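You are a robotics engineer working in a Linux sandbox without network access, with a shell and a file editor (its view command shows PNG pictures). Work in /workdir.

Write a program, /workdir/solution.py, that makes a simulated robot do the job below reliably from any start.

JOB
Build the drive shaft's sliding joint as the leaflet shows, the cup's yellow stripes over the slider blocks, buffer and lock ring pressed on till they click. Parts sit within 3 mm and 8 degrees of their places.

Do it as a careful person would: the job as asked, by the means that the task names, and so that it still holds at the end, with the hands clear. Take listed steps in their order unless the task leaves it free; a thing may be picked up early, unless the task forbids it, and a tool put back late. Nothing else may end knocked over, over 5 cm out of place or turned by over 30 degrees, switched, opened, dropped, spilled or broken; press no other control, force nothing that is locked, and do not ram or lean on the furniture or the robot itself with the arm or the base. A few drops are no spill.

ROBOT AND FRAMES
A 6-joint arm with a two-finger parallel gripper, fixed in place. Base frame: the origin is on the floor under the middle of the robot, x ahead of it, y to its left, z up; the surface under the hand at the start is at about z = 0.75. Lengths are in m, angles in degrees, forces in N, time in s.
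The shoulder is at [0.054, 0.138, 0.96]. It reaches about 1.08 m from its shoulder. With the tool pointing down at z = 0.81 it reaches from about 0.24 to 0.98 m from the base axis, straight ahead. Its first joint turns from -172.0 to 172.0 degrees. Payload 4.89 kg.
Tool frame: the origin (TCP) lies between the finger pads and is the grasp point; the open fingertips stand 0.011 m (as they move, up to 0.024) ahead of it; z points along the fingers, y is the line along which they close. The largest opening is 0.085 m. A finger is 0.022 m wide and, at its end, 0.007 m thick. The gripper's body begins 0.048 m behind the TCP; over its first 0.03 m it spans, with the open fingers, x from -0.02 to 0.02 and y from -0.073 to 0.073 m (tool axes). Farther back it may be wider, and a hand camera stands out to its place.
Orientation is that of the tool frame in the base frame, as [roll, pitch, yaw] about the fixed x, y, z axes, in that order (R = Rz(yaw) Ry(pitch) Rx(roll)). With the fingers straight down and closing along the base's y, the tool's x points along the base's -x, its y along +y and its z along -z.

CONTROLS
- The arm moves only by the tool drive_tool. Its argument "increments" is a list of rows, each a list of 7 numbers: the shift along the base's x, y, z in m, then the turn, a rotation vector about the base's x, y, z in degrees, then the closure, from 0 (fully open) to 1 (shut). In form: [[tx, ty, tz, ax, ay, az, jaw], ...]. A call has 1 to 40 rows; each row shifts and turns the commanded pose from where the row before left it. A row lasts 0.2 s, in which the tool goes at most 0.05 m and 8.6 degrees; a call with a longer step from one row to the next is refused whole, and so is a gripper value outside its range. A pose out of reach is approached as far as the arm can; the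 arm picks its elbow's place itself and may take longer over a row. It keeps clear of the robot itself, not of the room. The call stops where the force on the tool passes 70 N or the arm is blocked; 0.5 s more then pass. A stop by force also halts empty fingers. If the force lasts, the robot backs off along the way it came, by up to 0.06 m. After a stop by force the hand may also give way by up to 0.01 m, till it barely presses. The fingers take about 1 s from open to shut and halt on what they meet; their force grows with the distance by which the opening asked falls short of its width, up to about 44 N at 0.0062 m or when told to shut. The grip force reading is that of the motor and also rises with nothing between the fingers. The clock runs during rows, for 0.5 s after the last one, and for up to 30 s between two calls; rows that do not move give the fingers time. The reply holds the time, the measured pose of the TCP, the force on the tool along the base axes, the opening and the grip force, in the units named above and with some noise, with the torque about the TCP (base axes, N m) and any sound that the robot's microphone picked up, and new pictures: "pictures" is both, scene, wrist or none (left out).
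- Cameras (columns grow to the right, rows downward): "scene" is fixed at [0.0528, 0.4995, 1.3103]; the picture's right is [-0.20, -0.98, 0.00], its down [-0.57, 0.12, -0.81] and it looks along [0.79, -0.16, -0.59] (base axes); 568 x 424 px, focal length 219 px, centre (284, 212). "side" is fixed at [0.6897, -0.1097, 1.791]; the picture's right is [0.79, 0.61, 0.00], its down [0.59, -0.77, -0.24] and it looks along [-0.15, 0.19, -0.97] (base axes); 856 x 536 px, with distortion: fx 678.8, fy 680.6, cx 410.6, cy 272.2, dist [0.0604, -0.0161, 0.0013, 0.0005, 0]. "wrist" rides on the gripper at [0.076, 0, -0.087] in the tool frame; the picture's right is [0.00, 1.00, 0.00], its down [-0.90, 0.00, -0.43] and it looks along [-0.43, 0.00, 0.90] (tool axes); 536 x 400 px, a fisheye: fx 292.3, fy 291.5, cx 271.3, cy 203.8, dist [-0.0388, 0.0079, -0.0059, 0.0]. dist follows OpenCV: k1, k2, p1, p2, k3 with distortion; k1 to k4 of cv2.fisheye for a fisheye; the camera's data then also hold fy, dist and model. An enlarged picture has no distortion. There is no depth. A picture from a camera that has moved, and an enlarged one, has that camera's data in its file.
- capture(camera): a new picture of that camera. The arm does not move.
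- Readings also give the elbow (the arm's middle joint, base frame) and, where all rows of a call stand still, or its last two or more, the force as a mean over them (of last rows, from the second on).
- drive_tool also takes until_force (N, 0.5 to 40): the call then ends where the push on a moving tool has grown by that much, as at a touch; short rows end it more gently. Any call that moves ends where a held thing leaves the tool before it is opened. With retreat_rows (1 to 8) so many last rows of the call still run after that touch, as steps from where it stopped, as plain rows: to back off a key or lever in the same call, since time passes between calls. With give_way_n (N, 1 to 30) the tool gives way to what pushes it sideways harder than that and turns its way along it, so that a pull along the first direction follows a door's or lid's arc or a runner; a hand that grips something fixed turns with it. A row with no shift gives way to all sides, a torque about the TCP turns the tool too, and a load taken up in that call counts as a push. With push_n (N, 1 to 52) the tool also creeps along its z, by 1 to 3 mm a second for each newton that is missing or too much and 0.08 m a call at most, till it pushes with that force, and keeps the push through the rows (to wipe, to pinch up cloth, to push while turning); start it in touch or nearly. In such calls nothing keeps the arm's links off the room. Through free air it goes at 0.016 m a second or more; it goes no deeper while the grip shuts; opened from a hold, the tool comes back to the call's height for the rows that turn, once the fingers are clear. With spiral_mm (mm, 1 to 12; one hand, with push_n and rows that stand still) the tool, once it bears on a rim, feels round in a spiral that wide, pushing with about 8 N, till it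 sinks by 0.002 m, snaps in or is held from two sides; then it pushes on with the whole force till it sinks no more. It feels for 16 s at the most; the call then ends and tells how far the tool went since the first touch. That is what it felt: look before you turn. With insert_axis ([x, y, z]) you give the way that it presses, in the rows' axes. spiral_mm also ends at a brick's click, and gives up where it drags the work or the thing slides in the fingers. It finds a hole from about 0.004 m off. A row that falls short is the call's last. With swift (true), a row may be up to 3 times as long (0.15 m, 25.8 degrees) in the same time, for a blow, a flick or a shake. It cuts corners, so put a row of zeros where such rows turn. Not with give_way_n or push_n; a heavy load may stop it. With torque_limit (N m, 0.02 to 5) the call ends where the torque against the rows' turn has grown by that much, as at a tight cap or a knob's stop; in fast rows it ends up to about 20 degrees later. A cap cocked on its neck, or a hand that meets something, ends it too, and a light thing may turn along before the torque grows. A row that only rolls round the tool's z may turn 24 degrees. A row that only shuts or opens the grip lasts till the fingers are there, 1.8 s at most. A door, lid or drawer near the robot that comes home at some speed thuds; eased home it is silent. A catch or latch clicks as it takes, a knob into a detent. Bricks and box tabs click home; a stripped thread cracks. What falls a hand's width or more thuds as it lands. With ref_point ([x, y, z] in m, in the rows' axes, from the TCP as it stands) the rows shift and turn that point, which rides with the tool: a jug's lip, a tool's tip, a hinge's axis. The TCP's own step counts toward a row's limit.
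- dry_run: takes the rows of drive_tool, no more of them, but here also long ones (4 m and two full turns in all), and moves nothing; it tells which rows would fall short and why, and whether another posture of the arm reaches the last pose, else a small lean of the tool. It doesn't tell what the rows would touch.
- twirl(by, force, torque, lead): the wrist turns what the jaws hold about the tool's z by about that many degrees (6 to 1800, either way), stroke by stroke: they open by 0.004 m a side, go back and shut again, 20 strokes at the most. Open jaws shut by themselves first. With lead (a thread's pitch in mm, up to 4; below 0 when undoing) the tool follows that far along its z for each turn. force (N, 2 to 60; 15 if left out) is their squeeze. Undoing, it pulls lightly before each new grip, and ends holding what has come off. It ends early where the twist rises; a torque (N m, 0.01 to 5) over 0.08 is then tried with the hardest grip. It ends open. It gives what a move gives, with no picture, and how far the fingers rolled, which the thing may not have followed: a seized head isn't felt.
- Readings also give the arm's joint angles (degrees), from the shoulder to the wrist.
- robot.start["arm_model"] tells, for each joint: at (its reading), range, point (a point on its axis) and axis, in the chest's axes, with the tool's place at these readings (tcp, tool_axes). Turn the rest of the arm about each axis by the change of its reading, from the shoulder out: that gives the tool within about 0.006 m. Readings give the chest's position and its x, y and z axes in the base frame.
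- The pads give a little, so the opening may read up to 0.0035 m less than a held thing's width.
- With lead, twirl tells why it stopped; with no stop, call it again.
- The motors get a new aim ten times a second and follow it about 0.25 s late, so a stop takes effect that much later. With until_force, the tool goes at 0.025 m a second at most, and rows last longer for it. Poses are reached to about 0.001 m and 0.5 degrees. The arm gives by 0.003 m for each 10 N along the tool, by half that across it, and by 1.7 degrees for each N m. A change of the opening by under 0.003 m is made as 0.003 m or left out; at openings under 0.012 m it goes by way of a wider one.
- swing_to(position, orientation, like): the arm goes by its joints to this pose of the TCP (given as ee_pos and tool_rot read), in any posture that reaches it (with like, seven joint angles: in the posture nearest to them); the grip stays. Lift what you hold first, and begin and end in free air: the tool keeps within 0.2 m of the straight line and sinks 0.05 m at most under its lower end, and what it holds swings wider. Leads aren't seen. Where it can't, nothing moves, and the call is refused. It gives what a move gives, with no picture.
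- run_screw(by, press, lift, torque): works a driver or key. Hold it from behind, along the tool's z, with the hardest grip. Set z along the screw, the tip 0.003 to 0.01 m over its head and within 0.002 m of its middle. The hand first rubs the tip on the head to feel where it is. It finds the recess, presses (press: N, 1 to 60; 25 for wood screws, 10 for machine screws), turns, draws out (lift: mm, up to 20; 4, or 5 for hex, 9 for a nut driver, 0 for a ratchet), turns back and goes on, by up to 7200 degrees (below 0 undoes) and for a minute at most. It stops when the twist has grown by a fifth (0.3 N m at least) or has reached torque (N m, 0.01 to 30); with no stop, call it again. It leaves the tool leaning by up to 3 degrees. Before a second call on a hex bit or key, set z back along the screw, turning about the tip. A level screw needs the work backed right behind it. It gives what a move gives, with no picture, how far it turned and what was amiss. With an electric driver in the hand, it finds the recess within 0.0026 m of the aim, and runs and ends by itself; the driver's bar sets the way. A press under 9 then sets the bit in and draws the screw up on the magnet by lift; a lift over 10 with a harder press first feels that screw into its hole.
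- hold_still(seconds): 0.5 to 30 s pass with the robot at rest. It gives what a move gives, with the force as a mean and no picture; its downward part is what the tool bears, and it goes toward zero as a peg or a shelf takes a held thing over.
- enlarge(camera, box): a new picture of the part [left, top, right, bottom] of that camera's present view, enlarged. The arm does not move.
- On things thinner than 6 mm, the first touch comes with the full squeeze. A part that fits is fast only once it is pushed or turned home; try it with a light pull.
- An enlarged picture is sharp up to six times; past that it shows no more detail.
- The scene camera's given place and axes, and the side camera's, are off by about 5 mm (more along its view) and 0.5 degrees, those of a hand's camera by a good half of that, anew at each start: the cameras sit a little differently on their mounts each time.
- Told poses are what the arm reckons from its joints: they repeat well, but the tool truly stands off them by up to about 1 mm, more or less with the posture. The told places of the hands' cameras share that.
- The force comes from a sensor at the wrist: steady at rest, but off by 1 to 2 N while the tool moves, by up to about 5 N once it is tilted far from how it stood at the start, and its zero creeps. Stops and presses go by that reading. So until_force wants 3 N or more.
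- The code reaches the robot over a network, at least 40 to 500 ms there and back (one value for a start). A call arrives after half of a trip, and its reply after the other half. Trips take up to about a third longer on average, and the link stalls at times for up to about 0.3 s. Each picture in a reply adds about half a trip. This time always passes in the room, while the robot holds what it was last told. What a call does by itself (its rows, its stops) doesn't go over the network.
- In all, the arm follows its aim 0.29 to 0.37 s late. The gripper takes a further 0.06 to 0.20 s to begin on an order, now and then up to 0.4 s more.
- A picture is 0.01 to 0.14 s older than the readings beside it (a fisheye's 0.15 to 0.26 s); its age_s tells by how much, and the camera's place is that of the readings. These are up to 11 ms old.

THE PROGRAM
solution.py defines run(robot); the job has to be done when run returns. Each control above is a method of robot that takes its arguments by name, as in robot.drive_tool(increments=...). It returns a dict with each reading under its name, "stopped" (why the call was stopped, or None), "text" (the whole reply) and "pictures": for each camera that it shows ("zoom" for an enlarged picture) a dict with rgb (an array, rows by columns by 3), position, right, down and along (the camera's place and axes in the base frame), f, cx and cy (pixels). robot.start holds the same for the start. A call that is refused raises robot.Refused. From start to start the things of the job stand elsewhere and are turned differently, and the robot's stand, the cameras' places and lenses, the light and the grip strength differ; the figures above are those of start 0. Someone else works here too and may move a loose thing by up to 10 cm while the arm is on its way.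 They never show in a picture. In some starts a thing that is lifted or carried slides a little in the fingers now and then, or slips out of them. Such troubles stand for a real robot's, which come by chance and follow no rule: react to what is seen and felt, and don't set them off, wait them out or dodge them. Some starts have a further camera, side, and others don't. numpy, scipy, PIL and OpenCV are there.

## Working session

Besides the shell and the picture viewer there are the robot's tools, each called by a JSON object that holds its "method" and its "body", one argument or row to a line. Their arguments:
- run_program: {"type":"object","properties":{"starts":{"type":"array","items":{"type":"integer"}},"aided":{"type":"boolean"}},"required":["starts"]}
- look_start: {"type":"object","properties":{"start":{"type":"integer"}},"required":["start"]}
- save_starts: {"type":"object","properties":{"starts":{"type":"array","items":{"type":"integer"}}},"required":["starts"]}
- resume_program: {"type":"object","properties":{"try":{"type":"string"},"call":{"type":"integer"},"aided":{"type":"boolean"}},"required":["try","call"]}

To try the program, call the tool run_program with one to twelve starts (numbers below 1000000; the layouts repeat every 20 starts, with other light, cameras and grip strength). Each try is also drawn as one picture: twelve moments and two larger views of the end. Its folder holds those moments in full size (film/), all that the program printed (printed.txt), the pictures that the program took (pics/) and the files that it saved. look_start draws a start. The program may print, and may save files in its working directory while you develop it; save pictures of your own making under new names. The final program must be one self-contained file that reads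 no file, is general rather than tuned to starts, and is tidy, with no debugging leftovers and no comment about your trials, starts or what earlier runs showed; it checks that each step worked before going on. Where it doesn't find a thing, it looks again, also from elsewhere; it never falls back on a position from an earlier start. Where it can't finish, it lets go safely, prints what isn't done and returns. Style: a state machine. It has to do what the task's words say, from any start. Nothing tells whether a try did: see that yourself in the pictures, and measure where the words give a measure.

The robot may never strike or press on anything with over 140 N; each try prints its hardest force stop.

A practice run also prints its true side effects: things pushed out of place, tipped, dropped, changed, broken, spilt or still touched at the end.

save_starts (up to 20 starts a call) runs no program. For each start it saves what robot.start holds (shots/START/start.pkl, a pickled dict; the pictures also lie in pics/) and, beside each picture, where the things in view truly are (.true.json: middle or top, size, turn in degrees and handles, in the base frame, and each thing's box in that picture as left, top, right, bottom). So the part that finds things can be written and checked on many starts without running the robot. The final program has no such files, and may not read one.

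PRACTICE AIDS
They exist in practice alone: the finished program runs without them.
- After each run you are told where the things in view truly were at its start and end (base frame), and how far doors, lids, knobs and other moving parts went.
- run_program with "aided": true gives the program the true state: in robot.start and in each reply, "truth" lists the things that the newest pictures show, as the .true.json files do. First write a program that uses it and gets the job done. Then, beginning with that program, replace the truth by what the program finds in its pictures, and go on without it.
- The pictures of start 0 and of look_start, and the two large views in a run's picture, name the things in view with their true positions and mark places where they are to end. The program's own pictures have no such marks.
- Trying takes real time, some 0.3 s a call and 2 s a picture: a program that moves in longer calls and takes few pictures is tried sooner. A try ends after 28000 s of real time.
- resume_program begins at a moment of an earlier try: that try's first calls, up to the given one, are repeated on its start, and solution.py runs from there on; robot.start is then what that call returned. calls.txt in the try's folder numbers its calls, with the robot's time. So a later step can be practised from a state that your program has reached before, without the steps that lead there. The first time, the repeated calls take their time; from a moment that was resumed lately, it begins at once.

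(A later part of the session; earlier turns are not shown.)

```bash
cd /workdir && sed -n 1,420p src/e_job.py
```

```text
# ---------------------------------------------------------------- the job

PLATE_MARK = Mark("red", 10, 90, length=124)
TABLE_GUESS = 0.75
STIFFNESS = 2.4 / MM
PIN_HALF = 20 * MM
BLOCK_LIP = np.array([0, 5.2, 4]) * MM
OVER_BLOCKS = 130.3 * MM
HOVER = 60 * MM
NUDGES = np.array([(0, 0), (0, 0), (0, 1), (0, -1), (1, 0), (-1, 0), (0, 2), (0, -2)]) * 1.2 * MM
TRIES = 8

# How far a guess may be off in a fit: three shifts and three turns.
ON_BENCH = (3 * MM, 3 * MM, 0.4 * MM, 0.002, 0.002, 0.12)
FALLEN = (3 * MM, 3 * MM, 1.5 * MM, 0.08, 0.08, 0.12)
HELD_FAST = (1.5 * MM, 0.7 * MM, 0.05 * MM, 0.002, 0.002, 0.002)
HELD_LOOSELY = (2 * MM, 0.7 * MM, 3 * MM, 0.002, 0.08, 0.002)
ON_SHAFT = (0.5 * MM, 0.5 * MM, 2 * MM, 0.01, 0.01, 0.001)
ON_PIN = (0.5 * MM, 2 * MM, 0.3 * MM, 0.01, 0.08, 0.03)


class Seat:
    """Where a round part's foot goes, in millimetres above the bench.

    entry: where it is still clear of everything; caught: from where on it is guided; home: its
    place. press: the opening with which the fingertips push it home, if it has to be pushed.
    """

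    def __init__(self, entry, caught, home, push=8, press=None, clicks=False):
        self.entry, self.caught, self.home = np.array([entry, caught, home]) * MM
        self.push, self.press, self.clicks = push, press and press * MM, clicks


class Job:
    """The state machine: each state is a method that returns the next one."""

    def __init__(self, robot):
        self.arm = Arm(robot)
        self.eye = Eye(self.arm)
        boot = Part("boot", BOOT, Mark("black", 30, 50, gap=10), 59, 34, squeeze=9, soft=True,
                    falls=(67, 180), waist=39, proof=0.42)
        pin = Lying("cross pin", PIN, Mark("steel", 12, 7, length=38), 10, 0.6, stand=10,
                    falls=(72,), ahead=26, proof=0.43)
        left, right = (Lying(f"{side} slider block", BLOCK, Mark("brass", 10, 14), 17, 2,
                             falls=(0,), ahead=5, proof=0.68) for side in ("left", "right"))
        buffer = Part("buffer", BUFFER, Mark("orange", 9, 19), 20, 2, soft=True, falls=(90, 180), waist=5.5)
        cup = Cup("cup", CUP, Mark("steel", 56, 46, gap=8), 52, 30, pitches=(0, 18),
                  falls=(90,), waist=34, proof=0.48)
        band = Part("band", BAND, Mark("thin", 6, 63, hole=56), 61, 1.5, squeeze=4,
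                    pitches=(-35,), proof_on_shaft=0.75)
        bearing = Part("bearing", BEARING, Mark("blue", 12, 38, hole=26), 42, 2)
        ring = Part("lock ring", RING, Mark("brass", 12, 32, gap=12), 28, 0.6, stand=12, falls=(12, 28))
        self.parts = [boot, pin, left, right, buffer, cup, band, bearing, ring]
        self.pin, self.cup, self.sides = pin, cup, {left: 1, right: -1}
        self.seats = {boot: Seat(140, 59, 55.5, push=5),
                      buffer: Seat(140, 136, 132.8, press=2, clicks=True),
                      cup: Seat(145, 99.5, 97),
                      band: Seat(177, 99, 96, push=4),
                      bearing: Seat(177, 164.5, 154.7, push=12, press=22),
                      ring: Seat(177, 173, 167.2, push=10, press=18.5, clicks=True)}
        self.todo = list(self.parts)
        self.fixture = self.bench = self.axis = None
        self.overviews = []
        self.pin_offset = self.block_line = None
        self.grasp = self.held = None
        self.held_share = 0.0
        self.unloaded = np.zeros(3)
        self.grasps_tried = []
        self.setbacks = self.misses = 0
        self.problem = None

    @property
    def part(self):
        return self.todo[0]

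    @property
    def assembly_top(self):
        return max(pose.out(shape.corners)[:, 2].max() for shape, pose in self.assembly()) - self.bench.table

    def run(self, state):
        while state:
            try:
                state = state()
            except (Setback, self.arm.robot.Refused) as trouble:
                self.setbacks += 1
                self.problem = trouble
                state = self.recover if self.setbacks <= TRIES else self.give_up
            except Impasse as trouble:
                self.problem = trouble
                state = self.give_up

    # ---- states: getting to know the bench

    def find_fixture(self):
        """Spots the red plate in the fixed camera's picture, else from the hand, and looks closer."""
        arm = self.arm
        scene = Overview(View(arm.robot.capture(camera="scene")["pictures"]["scene"]))
        hints = [place for _, place, _ in scene.spot(PLATE_MARK, TABLE_GUESS, [0.5, 0], 0.7, 3)]
        hints += [arm.pivot * [1, 1, 0] + 0.58 * level(angle * DEG) + EZ * TABLE_GUESS for angle in (0, -40, 40)]
        arm.grip(FULL_OPENING)
        for hint in hints:
            arm.move(arm.within_reach(viewpoint(hint, arm.outward(hint), 0, 0.42, 12 * DEG)))
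            for _, place, angle in Overview(self.eye.whole()).spot(PLATE_MARK, TABLE_GUESS, hint, 0.3, 2):
                yaw = arm.outward(place) + wrap(angle + math.pi / 2 - arm.outward(place), math.pi)
                guesses = [Pose([*place[:2], TABLE_GUESS], turn(EZ * (yaw + k * DEG))) for k in (0, -6, 6)]
                pose, share = fit_pose([self.eye.zoom(place, 0.24)], PLATE, guesses,
                                       (0.01, 0.01, 0.005, 0.001, 0.001, 0.1), search=15 * MM)
                if share > 0.55:
                    self.fixture = Pose(pose.p, turn(EZ * heading(pose.R[:, 0])))
                    return self.calibrate
        raise Setback("the fixture was not found")

    def calibrate(self):
        """Fits the fixture's place and the camera's mount to views from all round and one touch."""
        arm, eye, rough = self.arm, self.eye, self.fixture
        views = []
        for yaw, pitch, distance, above in [(0, 0, 0.2, 20), (0, 25, 0.2, 0), (-90, 25, 0.2, 0), (-90, 0, 0.16, 0),
                                            (0, 0, 0.16, 0), (90, 0, 0.16, 0), (90, 25, 0.2, 0)]:
            arm.move(viewpoint(rough.out(SHAFT.middle), self.yaw(yaw), pitch * DEG, distance, above * DEG))
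            views += [(eye.zoom(rough.out(EZ * 0.03), 0.2), PLATE), (eye.zoom(rough.out(SHAFT.middle), 0.06), SHAFT)]
        values = np.array([*rough.p, self.yaw(), *eye.mount])
        spread = np.array([0.01, 0.01, 1e-5, 0.05, 0.004, 0.004, 0.004, 0.006, 0.006, 0.006])

        def refine(shapes, reaches):
            def scene(x):
                trial = values + x * spread
                pose = Pose(trial[:3], turn(EZ * trial[3]))
                for view, _ in views:
                    view.remount(trial[4:])
                return [(view, shape, pose, [(SHAFT, pose)]) for view, shape in views if shape in shapes]
            x, shares = adjust(scene, len(spread), reaches)
            values[:] += x * spread
            return np.mean(shares)

        refine([PLATE], (22, 14, 8, 5, 3))
        arm.move(Pose([*values[:2], values[2] + SPIGOT_TOP + 40 * MM], hand_axes(self.yaw())))
        arm.grip(2 * MM)
        values[2] = self.touch_down(35 * MM) - tip_reach(arm.opening) - SPIGOT_TOP
        arm.shift(EZ * 30 * MM)
        arm.grip(FULL_OPENING)
        refine([PLATE], (14, 8, 5, 3))
        if refine([PLATE, SHAFT], (7, 5, 3, 2, 2)) < 0.5:
            raise Setback("the fixture could not be measured")
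        eye.mount = values[4:]
        self.fixture = Pose(values[:3], turn(EZ * values[3]))
        self.axis = self.fixture.p
        self.bench = Bench(self.fixture, self.parts)
        self.setbacks = 0
        return self.take_stock

    def take_stock(self):
        """Surveys the bench and finds the parts, so that the hand can keep clear of them."""
        self.survey()
        for part in self.todo:
            self.search(part, self.overviews)
        return self.locate

    # ---- states: taking a part

    def locate(self):
        """Makes sure that the next part's place is known: looks near where it last was, then all over."""
        part = self.part
        if part.pose is None and part.last_place is not None:
            self.search(part, [self.overlook(part.last_place - 0.1 * self.fixture.R[:, 0])])
        for shift in (0.0, 0.12):
            if part.pose is None:
                self.survey(shift)
                self.search(part, self.overviews)
                part.fallen |= part.pose is None
        if part.pose is None:
            raise Impasse(f"the {part.name} was not found")
        if part in self.sides and self.pin_offset is None:
            return self.ready_pin
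        return self.line_up if part is self.cup and self.block_line is None else self.approach

    def approach(self):
        """Hovers over the part and looks at it, till the grasp that it calls for stays the same."""
        arm, part = self.arm, self.part
        if len(self.grasps_tried) > TRIES:
            raise Impasse(f"no good grip was had on the {part.name}")
        self.grasp = self.best_grasp()
        for _ in range(3):
            self.hover()
            if not self.examine(part, part.middle, 10 * MM):
                part.pose = None
                raise Setback(f"the {part.name} is not where it was")
            self.grasp = self.best_grasp()
            if np.linalg.norm(turn_vector(self.grasp.R @ arm.pose.R.T)) < 15 * DEG:
                return self.pick
        self.hover()
        return self.pick

    def pick(self):
        """Goes down to the part, watching that it stays, and grips it."""
        arm, part, grasp = self.arm, self.part, self.grasp
        arm.place(arm.within_reach(grasp.shifted(EZ * HOVER)))
        self.grasps_tried.append(grasp)
        for goal in (grasp.p + EZ * (part.shape.span / 2 + 5 * MM), grasp.p):
            arm.feel(goal - arm.pose.p, 5, step=4 * MM)
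            if arm.pose.p[2] > goal[2] + (3 if part.steady else 7) * MM:
                part.pose = None
                raise Setback(f"something is in the way at the {part.name}")
            self.confirm_unmoved()
        arm.grip(grasp.width - part.squeeze)
        if not arm.gripping or arm.opening > grasp.width + 2 * MM:
            part.pose, part.fallen = None, True
            raise Setback(f"the fingers missed the {part.name}")
        ready = part.steady and not grasp.detour
        self.held = part.in_fingers(arm.pose) if ready else part.centred(arm.pose, part.pose.R)
        part.pose = None
        if not ready:
            return self.set_down
        self.measure_held(fresh=True)
        if part in self.seats:
            return self.seat_cup if part is self.cup else self.seat_part
        return self.insert_pin if part is self.pin else self.hang_block

    def set_down(self):
        """Stands the held part on a bare piece of the bench, from where it is taken afresh."""
        arm, part, bench = self.arm, self.part, self.bench
        width, pitch = self.grasp.width, self.grasp.release_pitch
        points, middle = self.body(width + FINGER_ROOM), self.held.out(part.shape.middle)
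        handy, poses = arm.handy(arm.pose.p), []
        cramped = [tried.p for tried in self.grasps_tried if tried.detour]
        for spot in bench.free_spots(handy, part.shape.span / 2 + 30 * MM, cramped)[:60:2]:
            for yaw in np.arange(0, 360, 30) * DEG:
                axes = hand_axes(yaw, pitch)
                height = bench.table + 12 * MM - (points @ axes[2]).min()
                poses.append(Grasp([*(spot - axes @ middle)[:2], height], axes, width, pitch))
        if not poses:
            raise Impasse(f"there is no room to set the {part.name} down")
        self.travel(self.roomiest(poses, lambda pose: 5 * np.linalg.norm((pose.p - handy)[:2])))
        self.advance(-EZ, 24 * MM, 6)
        self.let_go(50 * MM)
        part.fallen = True
        return self.locate

    # ---- states: fitting a part

    def seat_part(self):
        """Lowers a round part over the shaft; where it meets a rim, tries a little to the side."""
        arm, part, seat = self.arm, self.part, self.seats[self.part]
        self.travel(self.upright_over(seat.entry + 12 * MM))
        for _ in range(5):
            self.measure_held()
            nudge, clicks = [*NUDGES[self.misses % len(NUDGES)], 0], arm.clicks
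            arm.place(self.upright_over(seat.entry + 4 * MM).shifted(nudge), self.held.p)
            if self.lower(self.held.p, seat.home - 2 * MM, seat.push) < seat.caught:
                clicked = arm.clicks > clicks
                self.let_go(max(part.shape.top, self.assembly_top - seat.home) + 10 * MM)
                return self.press_home if seat.press and not clicked else self.check
            self.misses += 1
            arm.move(self.upright_over(seat.entry + 12 * MM), step=10 * MM)
        raise Setback(f"the {part.name} would not go on")

    def press_home(self):
        """Pushes the part down with the fingertips till it clicks or is at its stop."""
        arm, part, seat = self.arm, self.part, self.seats[self.part]
        start = max(self.assembly_top, seat.caught + part.shape.top) + 4 * MM
        yaw = arm.outward(self.axis) + wrap(self.setbacks * 60 * DEG, math.pi)
        above = Pose(self.axis + EZ * (start + tip_reach(seat.press)), hand_axes(yaw))
        self.travel(above.shifted(EZ * 10 * MM))
        arm.grip(seat.press)
        arm.place(above)
        clicks, tips = arm.clicks, EZ * tip_reach(seat.press)
        floor = seat.home + part.shape.top - 2.5 * MM
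        height = self.lower(tips, floor, 30) - part.shape.top
        if arm.clicks == clicks and (seat.clicks or height > seat.home + 0.7 * MM):
            height = self.lower(tips, floor, 58, self.unloaded) - part.shape.top
        at_stop = height < seat.home + 0.7 * MM and (arm.force - self.unloaded)[2] > 20
        self.unload()
        arm.shift(EZ * 25 * MM)
        if seat.clicks and arm.clicks == clicks and not at_stop:
            raise Setback(f"the {part.name} did not click")
        return self.check

    def insert_pin(self):
        """Pushes the pin in from the left, till a little more of it stands out there."""
        arm = self.arm

        def tool(offset, aside=0.0, up=0.0):
            place = self.fixture.out([aside, offset, HOLE_HEIGHT + up])
            return Pose(place, lying(self.yaw(-90))) @ self.held.inverse()

        clear, goal = SHAFT_RADIUS + PIN_HALF + 3 * MM, 1 * MM
        self.travel(tool(clear + 45 * MM))
        for _ in range(5):
            arm.move(tool(clear + 3 * MM), step=10 * MM)
            self.measure_held()
            arm.place(tool(clear, *NUDGES[self.misses % len(NUDGES)]), self.held.out(EZ * PIN_HALF))
            self.advance(-self.fixture.R[:, 1], clear - goal, 9)
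            if self.fixture.into(self.carried().p)[1] < goal + 1.5 * MM:
                self.let_go(35 * MM)
                return self.check
            self.misses += 1
        arm.move(tool(clear + 3 * MM), step=10 * MM)
        raise Setback("the cross pin would not go in")

    def ready_pin(self):
        """Has the pin stand well out of the shaft on the next block's side, and notes how far."""
        side, home = self.sides[self.part], self.home_of(self.pin)
        for _ in range(3):
            pose = self.find_on_shaft(self.pin, [home.shifted(self.fixture.R[:, 1] * k * MM) for k in (-6, 0, 6)])
            if pose is not None and side * self.fixture.into(pose.p)[1] > -1.3 * MM:
                self.pin_offset = self.fixture.into(pose.p)[1]
                return self.approach
            self.pinch_pin(44 * MM, side * 3 * MM)
        raise Setback("the cross pin does not stand out of the shaft")

    def hang_block(self):
        """Hooks the tilted block over the pin's end, rights it and slides it on.

        The pin is loose in the shaft. Pressed sideways it binds there, so it stays where it is.
        """
        arm, side = self.arm, self.sides[self.part]
        out, across = side * self.fixture.R[:, 1], self.fixture.R[:, 0]
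        upright, lean = lying(heading(-out)), np.cross(out, EZ) * 22 * DEG
        end = PIN_HALF + side * self.pin_offset

        def tool(distance, up, tilt):
            lip = self.fixture.out(EZ * (HOLE_HEIGHT + 4.5 * MM + up)) + out * distance
            return Pose(lip, turn(tilt) @ upright) @ Pose(-BLOCK_LIP) @ self.held.inverse()

        self.travel(Pose(self.fixture.out(EZ * (SPIGOT_TOP + 15 * MM)), upright) @ self.held.inverse())
        self.measure_held()
        self.touch_down(16 * MM)
        gap = self.fixture.into(self.carried().p)[2] - self.part.width / 2 - SPIGOT_TOP
        self.held = self.held.shifted(-arm.pose.R.T @ EZ * gap)
        arm.shift(EZ * 6 * MM)
        self.measure_held(fresh=True)
        lip, unloaded_upright = self.held.out(BLOCK_LIP), arm.force
        arm.move(tool(end + 8 * MM, 30 * MM, 0 * lean), tool(end + 6 * MM, 2 * MM, lean), step=15 * MM)
        arm.place(tool(end + 2 * MM, 1.5 * MM, lean), lip)
        self.unloaded, self.pin_offset = arm.force, None
        arm.shift(-out * 6 * MM, step=2 * MM)
        arm.shift(-EZ * 2 * MM, step=1 * MM)
        hooked = self.bear(-EZ, 3.8, 4)
        arm.drive([arm.aim.turned(-lean * k / 6, arm.aim.out(lip)) for k in range(1, 7)], settle=3)
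        self.unloaded = unloaded_upright
        arm.shift((2 * across + EZ - out) * MM, step=3 * MM)
        self.bear(EZ, -1, 4)
        if hooked and self.bear(across, 2.2, 3):
            arm.shift(-out * (np.dot(arm.pose.out(lip) - self.fixture.p, out) - SHAFT_RADIUS + MM), step=1 * MM)
            if self.pin_fills_block():
                self.let_go(30 * MM)
                return self.close_up
        self.back_off(out * 14 * MM)
        raise Setback(f"the {self.part.name} missed the pin")

    def close_up(self):
        """Pushes the pin and the blocks up to their places; a first block leaves more pin for the second."""
        self.pinch_pin(*((44 * MM, -3 * MM) if self.sides.get(self.part) == 1 else (39 * MM, 0)))
        return self.check

    def line_up(self):
        """Has the blocks stand square and close to the shaft, and notes the line on which they lie."""
        places, rolls = self.measure_blocks()
        for _ in range(2):
            rolled = {side: roll for side, roll in rolls.items() if abs(roll) > 3 * DEG}
            if not rolled and max(abs(place[1]) for place in places.values()) < 17.2 * MM:
                break
            for side, roll in rolled.items():
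                self.square_block(side, roll)
            self.pinch_pin(39 * MM, 0)
            places, rolls = self.measure_blocks()
        self.block_line = self.yaw(90 + np.clip(heading(places[1] - places[-1]) / DEG - 90, -2.5, 2.5))
        return self.approach

    def seat_cup(self):
        """Feels for the shaft's middle with the cup's bore, then lowers the cup's slot over the blocks."""
        arm, seat = self.arm, self.seats[self.cup]
        self.travel(self.upright_over(seat.entry + 12 * MM))
        self.measure_held()
        foot = self.held.p
        arm.place(self.upright_over(seat.entry + 4 * MM), foot)
        if self.lower(foot, OVER_BLOCKS + 3 * MM, 3) < OVER_BLOCKS + 5 * MM:
            arm.place(self.upright_over(OVER_BLOCKS), foot)
            across, touches = level(self.block_line - math.pi / 2), []
            for distance in (3 * MM, -6 * MM):
                arm.shift(across * distance, step=2 * MM)
                touches.append(np.dot(self.carried().p - self.axis, across))
            arm.shift(across * 3 * MM, step=2 * MM)
            arm.trim(foot, self.axis + EZ * OVER_BLOCKS + across * np.mean(touches), across)
            arm.shift(-EZ * 4 * MM, step=1 * MM)
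            if self.lower(foot, seat.home - 2 * MM, 4, self.unloaded) < seat.caught:
                self.let_go(CUP.top + 10 * MM)
                return self.check
        self.block_line = None
        self.back_off(EZ * 30 * MM)
        raise Setback("the cup would not go on")

    def check(self):
        """Looks whether the part sits in its place."""
        part = self.part
        pose = self.find_on_shaft(part, [self.home_of(part)])
        if pose is None or not self.is_home(pose):
            raise Setback(f"the {part.name} is not in its place")
        if part is self.cup:
            self.axis = np.array([*pose.out(EZ * CUP.top)[:2], self.bench.table])
        part.pose = self.home_of(part)
        self.todo.pop(0)
        self.setbacks, self.misses, self.grasps_tried = 0, 0, []
        return self.locate if self.todo else self.finish

    # ---- states: setbacks and the end

    def recover(self):
        """Gets clear and takes the step up again from wherever the part is now."""
        arm, part = self.arm, self.part
        arm.rest()
        if self.held is not None and arm.gripping:
            self.back_off(EZ * 5 * MM)
            return self.set_down
        if self.held is not None:
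            part.last_place, part.fallen, self.held = self.carried().p, True, None
        arm.grip(max(arm.opening, self.grasp.width if self.grasp else 0) + 8 * MM)
        self.back_off(EZ * 50 * MM)
        if self.bench is None:
```

```bash
cd /workdir && sed -n 421,800p src/e_job.py
```

```text
            return self.find_fixture
        near_shaft = part.last_place is not None and np.linalg.norm((part.last_place - self.axis)[:2]) < 45 * MM
        return self.look_at_shaft if part.pose is None and near_shaft else self.locate

    def look_at_shaft(self):
        """Goes on with a part that has stayed on the shaft, at its place or short of it."""
        part, home, seat = self.part, self.home_of(self.part), self.seats.get(self.part)
        way = EZ if seat else self.fixture.R[:, 1] * self.sides.get(part, 1)
        distances = np.arange(0, seat.entry - seat.home if seat else 22 * MM, 7 * MM)
        pose = self.find_on_shaft(part, [home.shifted(way * distance) for distance in distances])
        if pose is None:
            part.fallen = True
            return self.locate
        if not seat or seat.press:
            return self.press_home if seat else self.close_up
        if self.is_home(pose):
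            return self.check
        part.pose, part.steady, self.block_line = pose, False, None
        self.grasp = self.best_grasp()
        self.hover()
        return self.pick

    def give_up(self):
        """Sets down what is held, gets clear and tells what is left to do."""
        try:
            if self.held is not None and self.arm.gripping:
                self.set_down()
            self.back_off(EZ * 80 * MM)
        except (Setback, Impasse, self.arm.robot.Refused):
            pass
        print(f"Stopped: {self.problem}. Not fitted: {', '.join(part.name for part in self.todo)}.")

    def finish(self):
        self.back_off(EZ * 60 * MM)
        print("The sliding joint is assembled.")

    # ---- looking at the bench

    def yaw(self, degrees=0):
        """A heading, given in the fixture's frame."""
        return heading(self.fixture.R[:, 0]) + degrees * DEG

    def overlook(self, place):
        """An overview with the camera high above this place."""
        axes = hand_axes(self.yaw())
        camera = np.array([*place[:2], self.bench.table + 0.42])
        self.open_to(FULL_OPENING)
        self.travel(self.arm.within_reach(Pose(camera - axes @ CAMERA_AT, axes)))
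        return Overview(self.eye.whole())

    def survey(self, shift=0.0):
        self.overviews = [self.overlook(self.fixture.out([x - shift / 2, way * (y + shift), 0]))
                          for x, way in [(-0.24, 1), (-0.06, -1), (0.12, 1)] for y in (-0.32, 0, 0.32)]
        self.bench.carve(self.overviews)
        for part in self.todo:
            if part.pose is not None:
                self.bench.account_for(part)

    def search(self, part, overviews):
        """Looks closely at the likeliest places of a part till one of them proves right."""
        arm, bench = self.arm, self.bench
        hints = [(score, place) for overview in overviews for score, place, _ in overview.spot(
            part.mark, bench.table, overview.view.camera.p + 0.1 * self.fixture.R[:, 0], 0.3)]
        if part.last_place is not None:
            last = np.array([*part.last_place[:2], bench.table + part.mark.height])
            hints = [(score / (1 + np.linalg.norm(place - last) / 0.15), place) for score, place in hints]
            hints.append((0.15, last))
        ruled_out, looks = [other.middle for other in self.todo if other.pose is not None], 0
        for _, place in sorted(hints, key=lambda hint: -hint[0]):
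            if (looks == 6 or any(np.linalg.norm((place - other)[:2]) < 14 * MM for other in ruled_out)
                    or np.linalg.norm((place - self.axis)[:2]) < 35 * MM or bench.at(bench.from_edge, place) < 0.09):
                continue
            looks += 1
            ruled_out.append(place)
            self.travel(arm.within_reach(viewpoint(place, arm.outward(place), 0, 0.33, 4 * DEG)))
            if self.examine(part, place, (26 if part.fallen else 16) * MM):
                return

    def fingers(self, view):
        return [(Fingers(self.arm.opening), view.tool)]

    def examine(self, part, place, search):
        """Fits the ways in which a part may rest to an enlarged picture. Tells whether it is there."""
        bench, shape = self.bench, part.shape
        view = self.eye.zoom(place, shape.span + 2 * search + 10 * MM)
        floors, tilts, clear = {0.0, part.stand}, [part.attitude], True
        if part.fallen:
            clear = bench.bare_around(part, place, shape.span / 2 + 5 * MM)
            floors, tilts = [0.0] if clear else np.arange(0, 13, 4) * MM, [part.attitude, *part.falls]
        fits = []
        for floor, tilt in itertools.product(floors, tilts):
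            plain = tilt == part.attitude
            pose, share = fit_pose([view], shape, part.resting(place, bench.table + floor, tilt),
                                   ON_BENCH if plain else FALLEN, search=search, screens=self.fingers(view))
            merit = share + 0.08 * (plain and floor == (0 if part.fallen else part.stand))
            as_before = part.pose is not None and np.linalg.norm(pose.out(shape.middle) - part.middle) < 2.5 * MM
            fits.append((merit + 0.15 * as_before, merit, pose, plain))
        _, merit, pose, plain = max(fits, key=lambda fit: fit[0])
        if merit < part.proof + 0.08:
            return False
        part.seen(view, pose)
        part.steady, part.last_place = plain and clear, part.middle
        bench.account_for(part)
        return True

    def confirm_unmoved(self):
        part = self.part
        if part.steady:
            view = self.eye.zoom(part.middle, part.shape.span + 18 * MM)
            pose, share = fit_pose([view], part.shape, [part.pose], ON_BENCH, search=4 * MM, screens=self.fingers(view))
            if share < 0.35 or np.linalg.norm(pose.p - part.pose.p) > 2.5 * MM:
                part.pose = None
                raise Setback(f"the {part.name} has moved")

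    # ---- looking at the hand and the assembly

    def carried(self):
        return self.arm.pose @ self.held

    def measure_held(self, fresh=False):
        """Measures how the part sits in the fingers.

        fresh: its height and tilt are known; this look is the one that later ones are compared with.
        A big part that has slid since is measured anew; a small one has to be taken afresh.
        """
        part, shape = self.part, self.part.gripped_shape(self.arm.opening)
        view = self.eye.zoom(self.carried().out(shape.middle), shape.span + 20 * MM)
        guess, axes, screens = view.tool @ self.held, view.tool.R, self.fingers(view)
        pose, share = fit_pose([view], shape, [guess], HELD_FAST, axes, 3 * MM, screens)
        slid = not fresh and abs(np.dot(pose.p - guess.p, axes[:, 0])) > 0.6 * MM
        if slid or not fresh and share < self.held_share - 0.15:
            pads = view.tool.out(EZ * 15 * MM)
            guesses = [guess.turned(axes[:, 1] * k * DEG, pads) for k in (0, -6, 6, -12, 12, -20, 20)]
            loose, loose_share = fit_pose([view], shape, guesses, HELD_LOOSELY, axes, 12 * MM, screens)
            slid |= loose_share > share + 0.15
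            if slid and loose_share > share + 0.03:
                pose, share = loose, loose_share
        if share < 0.35 or slid and (shape.middle[2] < 20 * MM or angle_between(pose.R[:, 2], guess.R[:, 2]) > 6 * DEG):
            raise Setback(f"the {part.name} does not sit well in the fingers")
        if part is self.cup:
            stripe = part.stripe(view, pose)
            if stripe is None:
                raise Setback("no stripe shows on the cup")
            pose = pose @ Pose(R=turn(EZ * stripe))
        if fresh or slid:
            self.held, self.held_share = view.tool.inverse() @ pose, share
            self.held.p[1] -= self.held.out(shape.middle)[1]

    def pin_fills_block(self):
        """Tells whether steel shows in the middle of the held block's bore, and not its brass wall."""
        view = self.eye.zoom(self.carried().p, 40 * MM)
        patch = np.array([[[x, y, 0] for x in np.linspace(-1, 1, 7)] for y in np.linspace(-0.5, 0.5, 5)]) * MM

        def blueness(x, y):
            points = patch + [x * MM, y * MM, BLOCK.bottom]
            _, green, blue = view.sample(view.rgb, view.project(self.carried().out(points))).mean((0, 1)) + 2
            return blue / green

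        return blueness(0, 1) > min(blueness(x, -5.5) for x in (-5.5, 5.5)) + 0.22

    def home_of(self, part):
        """The pose that a part is to have."""
        if part in self.seats:
            return Pose(self.axis + EZ * self.seats[part].home, self.fixture.R)
        offset = self.sides.get(part, 0) * (SHAFT_RADIUS + 4.3 * MM)
        return self.fixture @ Pose([0, offset, HOLE_HEIGHT - 0.4 * MM], lying(math.pi / 2))

    def is_home(self, pose):
        home, slack = self.home_of(self.part), (5 if self.part is self.pin else 2.2) * MM
        return np.linalg.norm(pose.p - home.p) < slack and angle_between(pose.R[:, 2], home.R[:, 2]) < 6 * DEG

    def assembly(self, without=None):
        """The shaft and the parts that are on it, as things that hide others."""
        fitted = [part for part in self.parts if part not in self.todo and part is not without]
        return [(SHAFT, self.fixture), *((part.shape, self.home_of(part)) for part in fitted)]

    def find_on_shaft(self, part, guesses):
        """Looks at the assembly. Gives the pose in which the part shows there, or None."""
        middles = np.array([guess.out(part.shape.middle) for guess in guesses])
        target = self.fixture.out(EZ * max(0.12, middles[:, 2].mean() - self.bench.table))
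        self.open_to(FULL_OPENING)
        self.travel(viewpoint(target, self.yaw(), 20 * DEG, 0.2))
        span = max(part.shape.span + 25 * MM, 70 * MM) + np.linalg.norm(middles[-1] - middles[0])
        view = self.eye.zoom(middles.mean(0), span)
        pose, share = fit_pose([view], part.shape, guesses, ON_SHAFT if part in self.seats else ON_PIN,
                               self.fixture.R, 5 * MM, self.assembly(part) + self.fingers(view))
        return pose if share > part.proof_on_shaft else None

    def measure_blocks(self):
        """For each side, the block's place in the fixture's frame and its roll about the pin."""
        middle, axes = self.fixture.out(EZ * HOLE_HEIGHT), self.fixture.R
        self.open_to(FULL_OPENING)
        self.travel(viewpoint(middle, self.yaw(), -25 * DEG, 0.18))
        from_above, places, rolls = self.eye.zoom(middle, 60 * MM), {}, {}
        for block, side in self.sides.items():
            home = self.home_of(block)
            self.travel(viewpoint(home.p, self.yaw(-90 * side), 25 * DEG, 0.19))
            guesses = [home.turned(axes[:, 1] * roll * DEG) for roll in range(-45, 45, 9)]
            pose, share = fit_pose([self.eye.zoom(home.p, 50 * MM), from_above], BLOCK, guesses, ON_PIN, axes,
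                                   3 * MM, self.assembly(block))
            if share < 0.35:
                raise Setback(f"the {block.name} does not show on the pin")
            places[side] = self.fixture.into(pose.p)
            rolls[side] = wrap(math.atan2(np.dot(pose.R[:, 1], axes[:, 0]), pose.R[2, 1]), math.pi / 2)
        return places, rolls

    # ---- moving

    def open_to(self, opening):
        """Has the empty fingers take this opening during the next move."""
        self.arm.jaw = max(0.0, 1 - opening / FULL_OPENING)

    def body(self, opening):
        """Points on the hand and on what it holds, in the tool frame."""
        points = hand_points(opening)
        return points if self.held is None else np.concatenate([points, self.held.out(self.part.shape.corners)])

    def roomiest(self, grasps, penalty):
        """The grasp that is within reach and keeps hand and wrist farthest from things."""
        arm, bench = self.arm, self.bench
        heights = bench.heights(without=self.part)
        near, far = bench.widen(heights, 3 * MM), bench.widen(heights, 12 * MM)

        def cost(grasp):
            points = np.concatenate([grasp.out(self.body(grasp.width + FINGER_ROOM)), arm.wrist_points(grasp)])
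            return (300 * bench.clash(near, points) + 10 * bench.clash(far, points) + penalty(grasp)
                    + 2 * abs(hand_pitch(grasp.R)) + 0.3 * abs(wrap(hand_yaw(grasp.R) - arm.outward(grasp.p))))

        grasps = [grasp for grasp in grasps
                  if min(arm.reach_margin(grasp.shifted(EZ * up)) for up in (0, 40 * MM)) > 0]
        if not grasps:
            raise Impasse(f"the {self.part.name} is out of reach")
        return min(grasps, key=cost)

    def best_grasp(self):
        """The roomiest grasp; one that has been tried already, or a detour, is less welcome."""
        def penalty(grasp):
            alike = [np.linalg.norm(grasp.p - tried.p) < 8 * MM
                     and np.linalg.norm(turn_vector(grasp.R @ tried.R.T)) < 25 * DEG for tried in self.grasps_tried]
            return 1.5 * sum(alike) + 3.5 * grasp.detour

        return self.roomiest(self.part.grasps() + self.part.detours(), penalty)

    def hover(self):
        self.open_to(self.grasp.width + FINGER_ROOM)
        try:
            self.travel(self.arm.within_reach(self.grasp.shifted(EZ * HOVER)))
        except Setback:
            self.grasps_tried.append(self.grasp)
            raise

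    def travel(self, goal):
        """Goes up, across and down to the goal, by feel where the map shows something in the way.

        A held part stays as low as the things on the way allow.
        """
        arm, bench, empty = self.arm, self.bench, self.held is None
        floor, step = (100 * MM, 36 * MM) if empty else (22 * MM, 15 * MM)
        heights = np.maximum(bench.widen(bench.heights(), 15 * MM), floor)
        points = self.body(max(arm.opening, arm.asked))
        way, levels = [arm.aim, *arm.line(arm.aim, goal, step)], []
        for pose in way:
            depth = bench.depths(heights, np.concatenate([pose.out(points), arm.wrist_points(pose)])).max()
            levels.append(max(min(pose.p[2] + depth, bench.table + 0.34), pose.p[2] if empty else 0))
        levels = maximum_filter1d(levels, 5)
        levels = np.minimum(np.maximum.accumulate(levels), np.maximum.accumulate(levels[::-1])[::-1])
        way = [arm.within_reach(Pose([*pose.p[:2], z], pose.R)) for pose, z in zip(way, levels)]
        depth = bench.depths(bench.widen(bench.heights(without=self.part), 3 * MM), goal.out(points)).max()
        by_feel = min(depth, levels[-1] - goal.p[2]) if depth > 2 * MM else 0.0
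        descent = arm.line(way[-1], goal.shifted(EZ * by_feel), min(step, 20 * MM))
        arm.follow([way[0], *way, way[-1], *descent], 1.25 * step)
        if by_feel > 0 and arm.feel(-EZ * by_feel, 6, step=4 * MM):
            raise Setback("something is in the way")

    def upright_over(self, height):
        """The tool pose that holds the round part upright on the axis with its foot this high."""
        axes = hand_axes(self.yaw(), self.grasp.release_pitch)
        axes = align(axes @ self.held.R[:, 2], EZ) @ axes
        if self.part is self.cup:
            axes = turn(EZ * wrap(self.block_line - heading(axes @ self.held.R[:, 0]), math.pi)) @ axes
        return Pose(self.axis + EZ * height - axes @ self.held.p, axes)

    def pinch_pin(self, opening, offset):
        """Closes the fingers along the pin to this opening, about a point this far left of the shaft."""
        place = self.fixture.out([0, offset, HOLE_HEIGHT - 8 * MM + tip_reach(opening)])
        around = Pose(place, hand_axes(self.yaw()))
        self.open_to(FULL_OPENING)
        self.travel(around.shifted(EZ * 35 * MM))
        self.arm.place(around)
        self.arm.grip(opening)
        self.arm.grip(opening + 12 * MM)
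        self.arm.shift(EZ * 35 * MM)

    def square_block(self, side, roll):
        """Grips a block that has rolled about the pin by its flats, and turns it level."""
        arm, middle = self.arm, self.fixture.out([0, side * 23.5 * MM, HOLE_HEIGHT])
        square = Pose(middle + EZ * (tip_reach(2 * BLOCK.half) - 4 * MM), hand_axes(self.yaw(-90 * side)))
        lean = self.fixture.R[:, 1] * np.clip(roll, -30 * DEG, 30 * DEG)
        leaning = square.turned(lean, middle)
        self.open_to(30 * MM)
        self.travel(leaning.shifted(-leaning.R[:, 2] * 30 * MM))
        arm.place(leaning)
        arm.grip(13 * MM)
        arm.drive([square.turned(lean * k / 8, middle) for k in range(7, -1, -1)], settle=3)
        arm.grip(26 * MM)
        arm.shift(EZ * 35 * MM)

    def touch_down(self, depth):
        """Feels down to a light touch. Gives the height of the TCP there."""
        if not self.arm.feel(-EZ * depth, 3, step=1 * MM):
            raise Setback("nothing was felt where the shaft should be")
        self.arm.rest()
        return self.arm.pose.p[2]

    def advance(self, way, distance, limit, unloaded=None):
        """Goes along a way, yielding sideways, till that far, a click or a push of limit newtons."""
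        arm = self.arm
        self.unloaded = arm.rest() if unloaded is None else unloaded
        start, clicks = arm.pose.p, arm.clicks
        for _ in range(40):
            if self.held is not None and not arm.gripping:
                raise Setback(f"the {self.part.name} slipped out of the fingers")
            left = distance - np.dot(arm.pose.p - start, way)
            load = arm.force - self.unloaded
            push = -np.dot(load, way)
            if left < 0.6 * MM or push > limit or arm.clicks > clicks:
                break
            if push < 1.5 and left > 3 * MM:
                arm.feel(way * left, min(limit, 5), step=2 * MM)
                arm.shift(way * MM * bool(arm.reply["stopped"]))
            else:
                aside = load + push * way
                step = np.clip(min((limit - push) / STIFFNESS + 0.5 * MM, left + push / STIFFNESS), MM, 3 * MM)
                arm.shift(way * step + 0.6 * aside / STIFFNESS * (np.linalg.norm(aside) > 2), step=2 * MM)

    def lower(self, point, floor, limit, unloaded=None):
        """Lowers a point of the tool frame towards floor. Gives the height that it got to."""
        self.advance(-EZ, self.arm.pose.out(point)[2] - self.bench.table - floor, limit, unloaded)
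        return self.arm.pose.out(point)[2] - self.bench.table

    def bear(self, way, force, most):
        """Steps along a way, so many millimetres at most, till it pushes with this force. Tells whether it does."""
        for step in range(most + 1):
            if np.dot(self.unloaded - self.arm.force, way) > force:
                return True
            if step < most:
                self.arm.shift(way * MM)
        return False

    def unload(self):
        """Takes back the push with which the tool bears on something."""
        load = self.arm.force - self.unloaded
        if np.linalg.norm(load) > 2.5:
            self.arm.shift(0.8 * load / STIFFNESS, step=4 * MM)

    def let_go(self, rise):
        """Eases off, unless that would lift the heavy cup again, opens the fingers and rises."""
        if self.part is not self.cup:
            self.unload()
        self.arm.grip(self.grasp.width + 8 * MM)
        self.part.last_place, self.held = self.carried().out(self.part.shape.middle), None
        self.back_off(EZ * rise)

    def back_off(self, by):
        self.arm.shift(self.arm.within_reach(self.arm.aim.shifted(by)).p - self.arm.aim.p, step=15 * MM)


def run(robot):
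    job = Job(robot)
    job.run(job.find_fixture)
```

```bash
cd /workdir && cat dev/dbg.py && cat dev/drop.py && cat dev/res.sh && cat dev/lg.sh && cat dev/sum.py && cat dev/off.py && cat dev/sub.py
```

```text
# ---- development tail
import pickle as _pk, time as _time, traceback as _tb
np.set_printoptions(precision=1,suppress=True,linewidth=220)
_L=open('log.txt','w'); _N=[0]; _J=[None]; _CALLS=[0]; _T=[None]
def log(*a):
    print('[%d]'%_CALLS[0],*a,file=_L,flush=True)
def overlay(view,items,name):
    im=view.rgb.copy()
    for shape,pose,screens in items:
        e=visible_edges(view,shape,pose,screens)
        for u in view.project(pose.out(e[:,0]))-0.5: cv2.circle(im,(int(u[0]*16),int(u[1]*16)),16,(255,0,255),-1,cv2.LINE_AA,4)
    _N[0]+=1; fn='o%03d_%s'%(_N[0],name)
    cv2.imwrite(fn+'.jpg',im[...,::-1],[1,85]); return fn
def shape_name(s):
    s=getattr(s,'shape',s)
    return next((k for k,v in globals().items() if v is s),'x').lower()
def near_truth(name,p):
    c=[t for t in (_T[0] or []) if name in t['name'].split()[-1]]
    if not c: return ''
    t=min(c,key=lambda t:np.linalg.norm(np.array(t['centre'])-p))
    return 'err %s yaw %d tilt %d'%(np.round((p-np.array(t['centre']))*1000,1).tolist(),t['yaw'],t['tilt'])
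_fit_pose=fit_pose
def fit_pose(views,shape,guesses,spread,axes=np.eye(3),search=0.0,screens=()):
    import sys
    pose,q=_fit_pose(views,shape,guesses,spread,axes,search,screens)
    who=sys._getframe(1).f_code.co_name; n=shape_name(shape)
    fn=overlay(views[0],[(shape,pose,screens)],n+'_'+who[:4])
    v=views[0]
    _pk.dump(dict(jpg=cv2.imencode('.jpg',v.rgb,[1,95])[1],view={k:((x.p,x.R) if isinstance(x,Pose) else x) for k,x in v.__dict__.items() if k not in('rgb','tone','edge_maps')},pose=(pose.p,pose.R),q=q,truth=_T[0],opening=_J[0].arm.opening),open(fn+'.pkl','wb'))
    log(' fit',fn,'q %.2f'%q,'p',pose.out(shape.middle)*1000,'moved',(pose.p-guesses[0].p)@axes*1000,'rot',turn_vector(pose.R@guesses[0].R.T)@axes/DEG,near_truth(n,pose.out(shape.middle)))
    return pose,q
class Counted:
    def __init__(s,r): s._r=r
    def __getattr__(s,k):
        f=getattr(s._r,k)
        if not callable(f) or k=='Refused': return f
        def g(*a,**kw):
            import sys
            _CALLS[0]+=1
            r=f(*a,**kw)
            if 'truth' in r: _T[0]=r['truth']
            if k in('drive_tool','hold_still'):
                fr=sys._getframe(1); names=[]
                while fr and fr.f_code.co_name not in('run','w') and len(names)<5: names.append(fr.f_code.co_name); fr=fr.f_back
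                extra=[l for l in r['text'].split('\n') if l.split(':')[0] not in('time_s','ee_pos','tool_rot','ft_force','torque','gripper_width','gripper_force','joint angles','elbow','chest position','chest axes','mean force',"joints allow a turn about the tool's z of")]
                j=_J[0]; p=np.array(r['ee_pos']); p=j.fixture.into(p) if j and j.fixture is not None else p
                log('  .','<'.join(n for n in names if n!='drive'),p*1000,r['tool_rot'],'F',np.array(r.get('mean force',r['ft_force'])),'w%.1f g%.0f'%(r['gripper_width']*1000,r['gripper_force']),('!! '+' | '.join(extra)[:110]) if extra else '')
            return r
        return g
def _plain(o):
    d={}
    for k,v in o.__dict__.items():
        if isinstance(v,Pose): d[k]=('P',v.p,v.R)
        elif v is None or isinstance(v,(int,float,bool,np.ndarray,np.floating,np.integer,np.bool_)): d[k]=('V',v)
    return d
def _unplain(o,d,only=None):
    for k,v in d.items():
        if (only is None or k in only): setattr(o,k,Pose(v[1],v[2]) if v[0]=='P' else v[1])
def _save(j,name):
    import zlib
    b=j.bench
    d=dict(rp=j.grasp and j.grasp.release_pitch,gw=j.grasp and j.grasp.width,gd=j.grasp and j.grasp.detour,state=name,job=_plain(j),parts=[_plain(p) for p in j.parts],todo=[j.parts.index(p) for p in j.todo],mount=j.eye.mount,arm=_plain(j.arm),
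           bench=b and {k:v for k,v in _plain(b).items() if k!='grid'})
    open('s%03d_%s.st'%(_CALLS[0],name),'wb').write(zlib.compress(_pk.dumps(d)))
def resumed(robot):
    import zlib,base64
    r=robot.capture(camera='wrist'); robot.start['pictures']=r['pictures']
    j=_J[0]=Job(Counted(robot))
    if 'SAVED' not in globals(): return j,None
    d=_pk.loads(zlib.decompress(base64.b64decode(SAVED)))
    _unplain(j,d['job']); j.grasp=j.grasp and Grasp(j.grasp.p,j.grasp.R,d.get('gw') or j.parts[d['todo'][0]].width,d['rp'],d.get('gd',False)); _unplain(j.arm,d['arm'],('aim','jaw','pivot','side_offset','hand_length','wrist_length','stretch')); j.eye.mount=d['mount']
    for p,x in zip(j.parts,d['parts']): _unplain(p,x,('pose','fallen','holder','steady','last_place'))
    j.todo=[j.parts[k] for k in d['todo']]
    for p in j.parts:
        if p not in j.todo: p.pose=j.home_of(p)
    if d['bench']: j.bench=Bench(j.fixture,j.parts); _unplain(j.bench,d['bench'])
    _CALLS[0]=CALL0+1
    return j,getattr(j,d['state'])
def _wrap(name):
    f=getattr(Job,name)
    def w(self):
        _save(self,name)
        log('STATE',name,self.todo[0].name if self.todo else '','t%d'%self.arm.reply['time_s'],'cpu%d'%_time.process_time())
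        try: return f(self)
        except Exception as e:
            log('TROUBLE',type(e).__name__,e)
            if not isinstance(e,(Setback,Impasse)): log(_tb.format_exc())
            raise
        finally:
            if name=='calibrate': log('F',self.fixture.p*1000,'%.2f'%(self.yaw()/DEG),'mount',self.eye.mount*1000)
            if name=='take_stock' and self.bench is not None: cv2.imwrite('map.png',np.clip(np.sqrt(self.bench.heights()/.27)*255,0,255).astype(np.uint8))
            if name in('check','hang_block','line_up','seat_cup') and _T[0] and self.fixture is not None:
                log('TRUTH',[(t['name'].split()[-1],np.round(self.fixture.into(t['centre'])*1000).astype(int).tolist(),t['yaw'],t['tilt']) for t in _T[0] if np.linalg.norm(self.fixture.into(t['centre'])[:2])<.04])
    setattr(Job,name,w)
for _n in STATES if 'STATES' in globals() else 'find_fixture calibrate take_stock locate approach pick set_down seat_part press_home insert_pin ready_pin hang_block close_up line_up seat_cup check recover look_at_shaft give_up finish'.split():
    if hasattr(Job,_n): _wrap(_n)
_mb=Job.measure_blocks
def _mb2(self):
    p,r=_mb(self); log('NOTE blocks',p[1]*1000,p[-1]*1000,'rolls %.1f %.1f'%(r[1]/DEG,r[-1]/DEG),'line %.1f'%(heading(p[1]-p[-1])/DEG)); return p,r
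Job.measure_blocks=_mb2
def run(robot):
    if 'SAVED' in globals():
        j,state=resumed(robot); j.run(state)
    else:
        j=_J[0]=Job(Counted(robot)); j.run(j.find_fixture)
_pf=Job.pin_fills_block
def _pf2(j):
    z=j.eye.zoom; keep=[]
    j.eye.zoom=lambda *a: (keep.append(z(*a)),keep[0])[1]
    r=_pf(j); del j.eye.zoom
    v=keep[0]; c=j.carried(); im=v.rgb.copy()
    patch = np.array([[[x, y, 0] for x in np.linspace(-1, 1, 7)] for y in np.linspace(-0.5, 0.5, 5)]) * MM
    cols=[]
    for x,y in ((0,1),(0,-2.5),(-5.5,-5.5),(5.5,-5.5)):
        u=v.project(c.out(patch+[x*MM,y*MM,BLOCK.bottom])); k=v.sample(v.rgb,u).mean((0,1))+2; cols.append('%s %.2f'%(k.astype(int).tolist(),k[2]/k[1]))
        cv2.polylines(im,[u[[0,0,-1,-1],[0,-1,-1,0]].astype(np.int32)],True,(255,0,255))
    _N[0]+=1; cv2.imwrite('z%03d_fill.jpg'%_N[0],im[...,::-1],[1,90])
    log('NOTE fill',r,*cols,[np.round(j.fixture.into(t['centre'])[1]*1000) for t in (_T[0] or []) if 'pin' in t['name']])
    return r
Job.pin_fills_block=_pf2

# ---- practice: drops on purpose
_follow=Arm.follow; _DROPPED=set(); _RNG=[None]
def _follow2(arm,way,step):
    import sys
    j=_J[0]; who=sys._getframe(2).f_code.co_name
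    if _RNG[0] is None: _RNG[0]=np.random.default_rng(int(abs(arm.force.sum()*1e3)+arm.reply['time_s']*1e3+arm.pose.p.sum()*1e5))
    if sys._getframe(1).f_code.co_name=='travel' and who in('seat_part','seat_cup','insert_pin','hang_block') and j.part.name not in _DROPPED:
        _DROPPED.add(j.part.name)
        ks=[k for k in range(3,len(way)) if np.linalg.norm(((way[k]@j.held).out(j.part.shape.middle)-j.axis)[:2])>0.045 or j.parts.index(j.part)>5]
        if ks and _RNG[0].random()<DROP_P.get(j.part.name,0.5):
            k=ks[int(len(ks)*_RNG[0].random()**0.6)]
            _follow(arm,way[:k+1],step); jaw=arm.jaw
            log('NOTE dropping',j.part.name,j.fixture.into(j.carried().out(j.part.shape.middle))*1000)
            arm.grip(j.grasp.width+10*MM); arm.jaw=jaw; arm.drive([],settle=3)
            raise Setback('dropped on purpose')
    return _follow(arm,way,step)
Arm.follow=_follow2
DROP_P={'boot':0.4,'cross pin':0.4,'left slider block':0.4,'right slider block':0.4,'buffer':0.7,'cup':0.6,'band':0.6,'bearing':0.7,'lock ring':0.7}
#!/bin/bash
# res.sh 25_10 CALL [extra.py] : dev build that resumes the saved job state of that call
cd /workdir
d=runs/$(printf %03d ${1%_*})_start${1#*_}
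f=$(ls -tr $d/s$(printf %03d $2)_*.st | ${PICK:-tail -1})
(echo; echo "CALL0=$2"; echo "SAVED='$(base64 -w0 $f)'"; [ -n "$3" ] && cat $3) > /tmp/res_extra.py
./build.sh /tmp/res_extra.py; echo resume $d call $2 $f
#!/bin/bash
# lg.sh run_start [from] [to] : short log; with from/to also the drive calls. run_start like 23_4
d=/workdir/runs/$(printf %03d ${1%_*})_start${1#*_}
if [ -n "$2" ]; then awk -F'[][]' -v a=$2 -v b=${3:-9999} '$2>=a && $2<=b' $d/log.txt | sed 's/the force on the tool changed by as much.*/FORCE/; s/  */ /g' | cut -c1-${W:-175}
else grep -v '  \. ' $d/log.txt | grep -v 'STATE locate' | sed 's/  */ /g' | cut -c1-${W:-175}; fi
# sum.py first [last] : one summary per run
import sys,glob,re
a=int(sys.argv[1]); b=int(sys.argv[2]) if len(sys.argv)>2 else 9999
for d in sorted(glob.glob('/workdir/runs/*/')):
    n=int(d.split('/')[-2].split('_')[0])
    if not a<=n<=b: continue
    try: L=open(d+'log.txt').read().split('\n')
    except OSError: print(d,'no log'); continue
    print('==',d.split('/')[-2],[l for l in L if 'STATE' in l][-1])
    for l in L:
        l=re.sub(' +',' ',l); m=re.search(r' q ([\d.]+)',l)
        if 'TROUBLE' in l or 'NOTE' in l or 'Error' in l: print('  ',l[:150])
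        elif m and '-v' in sys.argv and float(m[1])<0.6: print('  ',l[:150])
        elif '!!' in l and re.search('thud|heard|blocked|short|70|left the tool',l.split('!!')[1]) and 'snap' not in l and 'grip<pick' not in l and 'shift<press_home' not in l: print('  ',l.split('F [')[0][:60],l.split('!!')[1][:80])
import pickle,json,glob,sys
src=''.join(open('/workdir/src/'+f).read() for f in sorted(__import__('os').listdir('/workdir/src')) if f.endswith('.py'))
exec(src)
np.set_printoptions(precision=2,suppress=True,linewidth=200)
def start(s): return pickle.load(open(f'/workdir/shots/{s}/start.pkl','rb'))
def things(s):
    T={}
    for f in glob.glob(f'/workdir/shots/{s}/pics/*.true.json'):
        for t in json.load(open(f))['things']: T[(t['name'],tuple(t['centre']))]=t
    return list(T.values())
def wrist(st):
    return View(st['pictures']['wrist'],Pose(st['ee_pos'],Rotation.from_euler('xyz',st['tool_rot'],degrees=True).as_matrix()))
def load(fn):
    d=pickle.load(open(fn,'rb')); v=View.__new__(View)
    for k,x in d['view'].items(): setattr(v,k,Pose(*x) if isinstance(x,tuple) and len(x)==2 and np.shape(x[1])==(3,3) else x)
    v.rgb=cv2.imdecode(d['jpg'],1); v.tone=cv2.GaussianBlur(16*np.sqrt(v.rgb.astype(np.float32)+4),(0,0),0.9)
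    d['v']=v; d['P']=Pose(*d['pose']); return d
def draw(v,items,gamma=1.0,scale=1):
    im=(255*(v.rgb/255.)**gamma).astype(np.uint8); im=cv2.resize(im,None,fx=scale,fy=scale,interpolation=cv2.INTER_CUBIC)
    for shape,pose,screens in items:
        e=visible_edges(v,shape,pose,screens)
        for u in v.project(pose.out(e[:,0]))*scale-0.5: cv2.circle(im,(int(u[0]*16),int(u[1]*16)),16,(255,0,255),-1,cv2.LINE_AA,4)
    return im[...,::-1].copy()
def truth(d,name,near=None):
    c=[t for t in d['truth'] if name in t['name'].split()[-1]]
    return min(c,key=lambda t:np.linalg.norm(np.array(t['centre'])-(d['P'].p if near is None else near)))
def job(fn):
    import zlib,re
    class Rb: start=start(int(re.search(r'start(\d+)',fn).group(1))%20); Refused=KeyError
    j=Job(Rb); d=pickle.loads(zlib.decompress(open(fn,'rb').read()))
    def un(o,d,only=None):
        for k,v in d.items():
            if (only is None or k in only): setattr(o,k,Pose(v[1],v[2]) if v[0]=='P' else v[1])
    un(j,d['job']); j.grasp=j.grasp and Grasp(j.grasp.p,j.grasp.R,d.get('gw') or j.parts[d['todo'][0]].width,d['rp'],d.get('gd',False))
    un(j.arm,d['arm'],('aim','pose','jaw','opening','pivot','side_offset','hand_length','wrist_length','stretch')); j.eye.mount=d['mount']
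    for p,x in zip(j.parts,d['parts']): un(p,x,('pose','fallen','holder','steady','last_place'))
    j.todo=[j.parts[k] for k in d['todo']]
    for p in j.parts:
        if p not in j.todo: p.pose=j.home_of(p)
    if d['bench']: j.bench=Bench(j.fixture,j.parts); un(j.bench,d['bench'])
    return j
def sub(f,a,b):
    f='/workdir/src/'+f if '/' not in f else f
    s=open(f).read(); assert s.count(a)==1,(f,a,s.count(a)); open(f,'w').write(s.replace(a,b))
```

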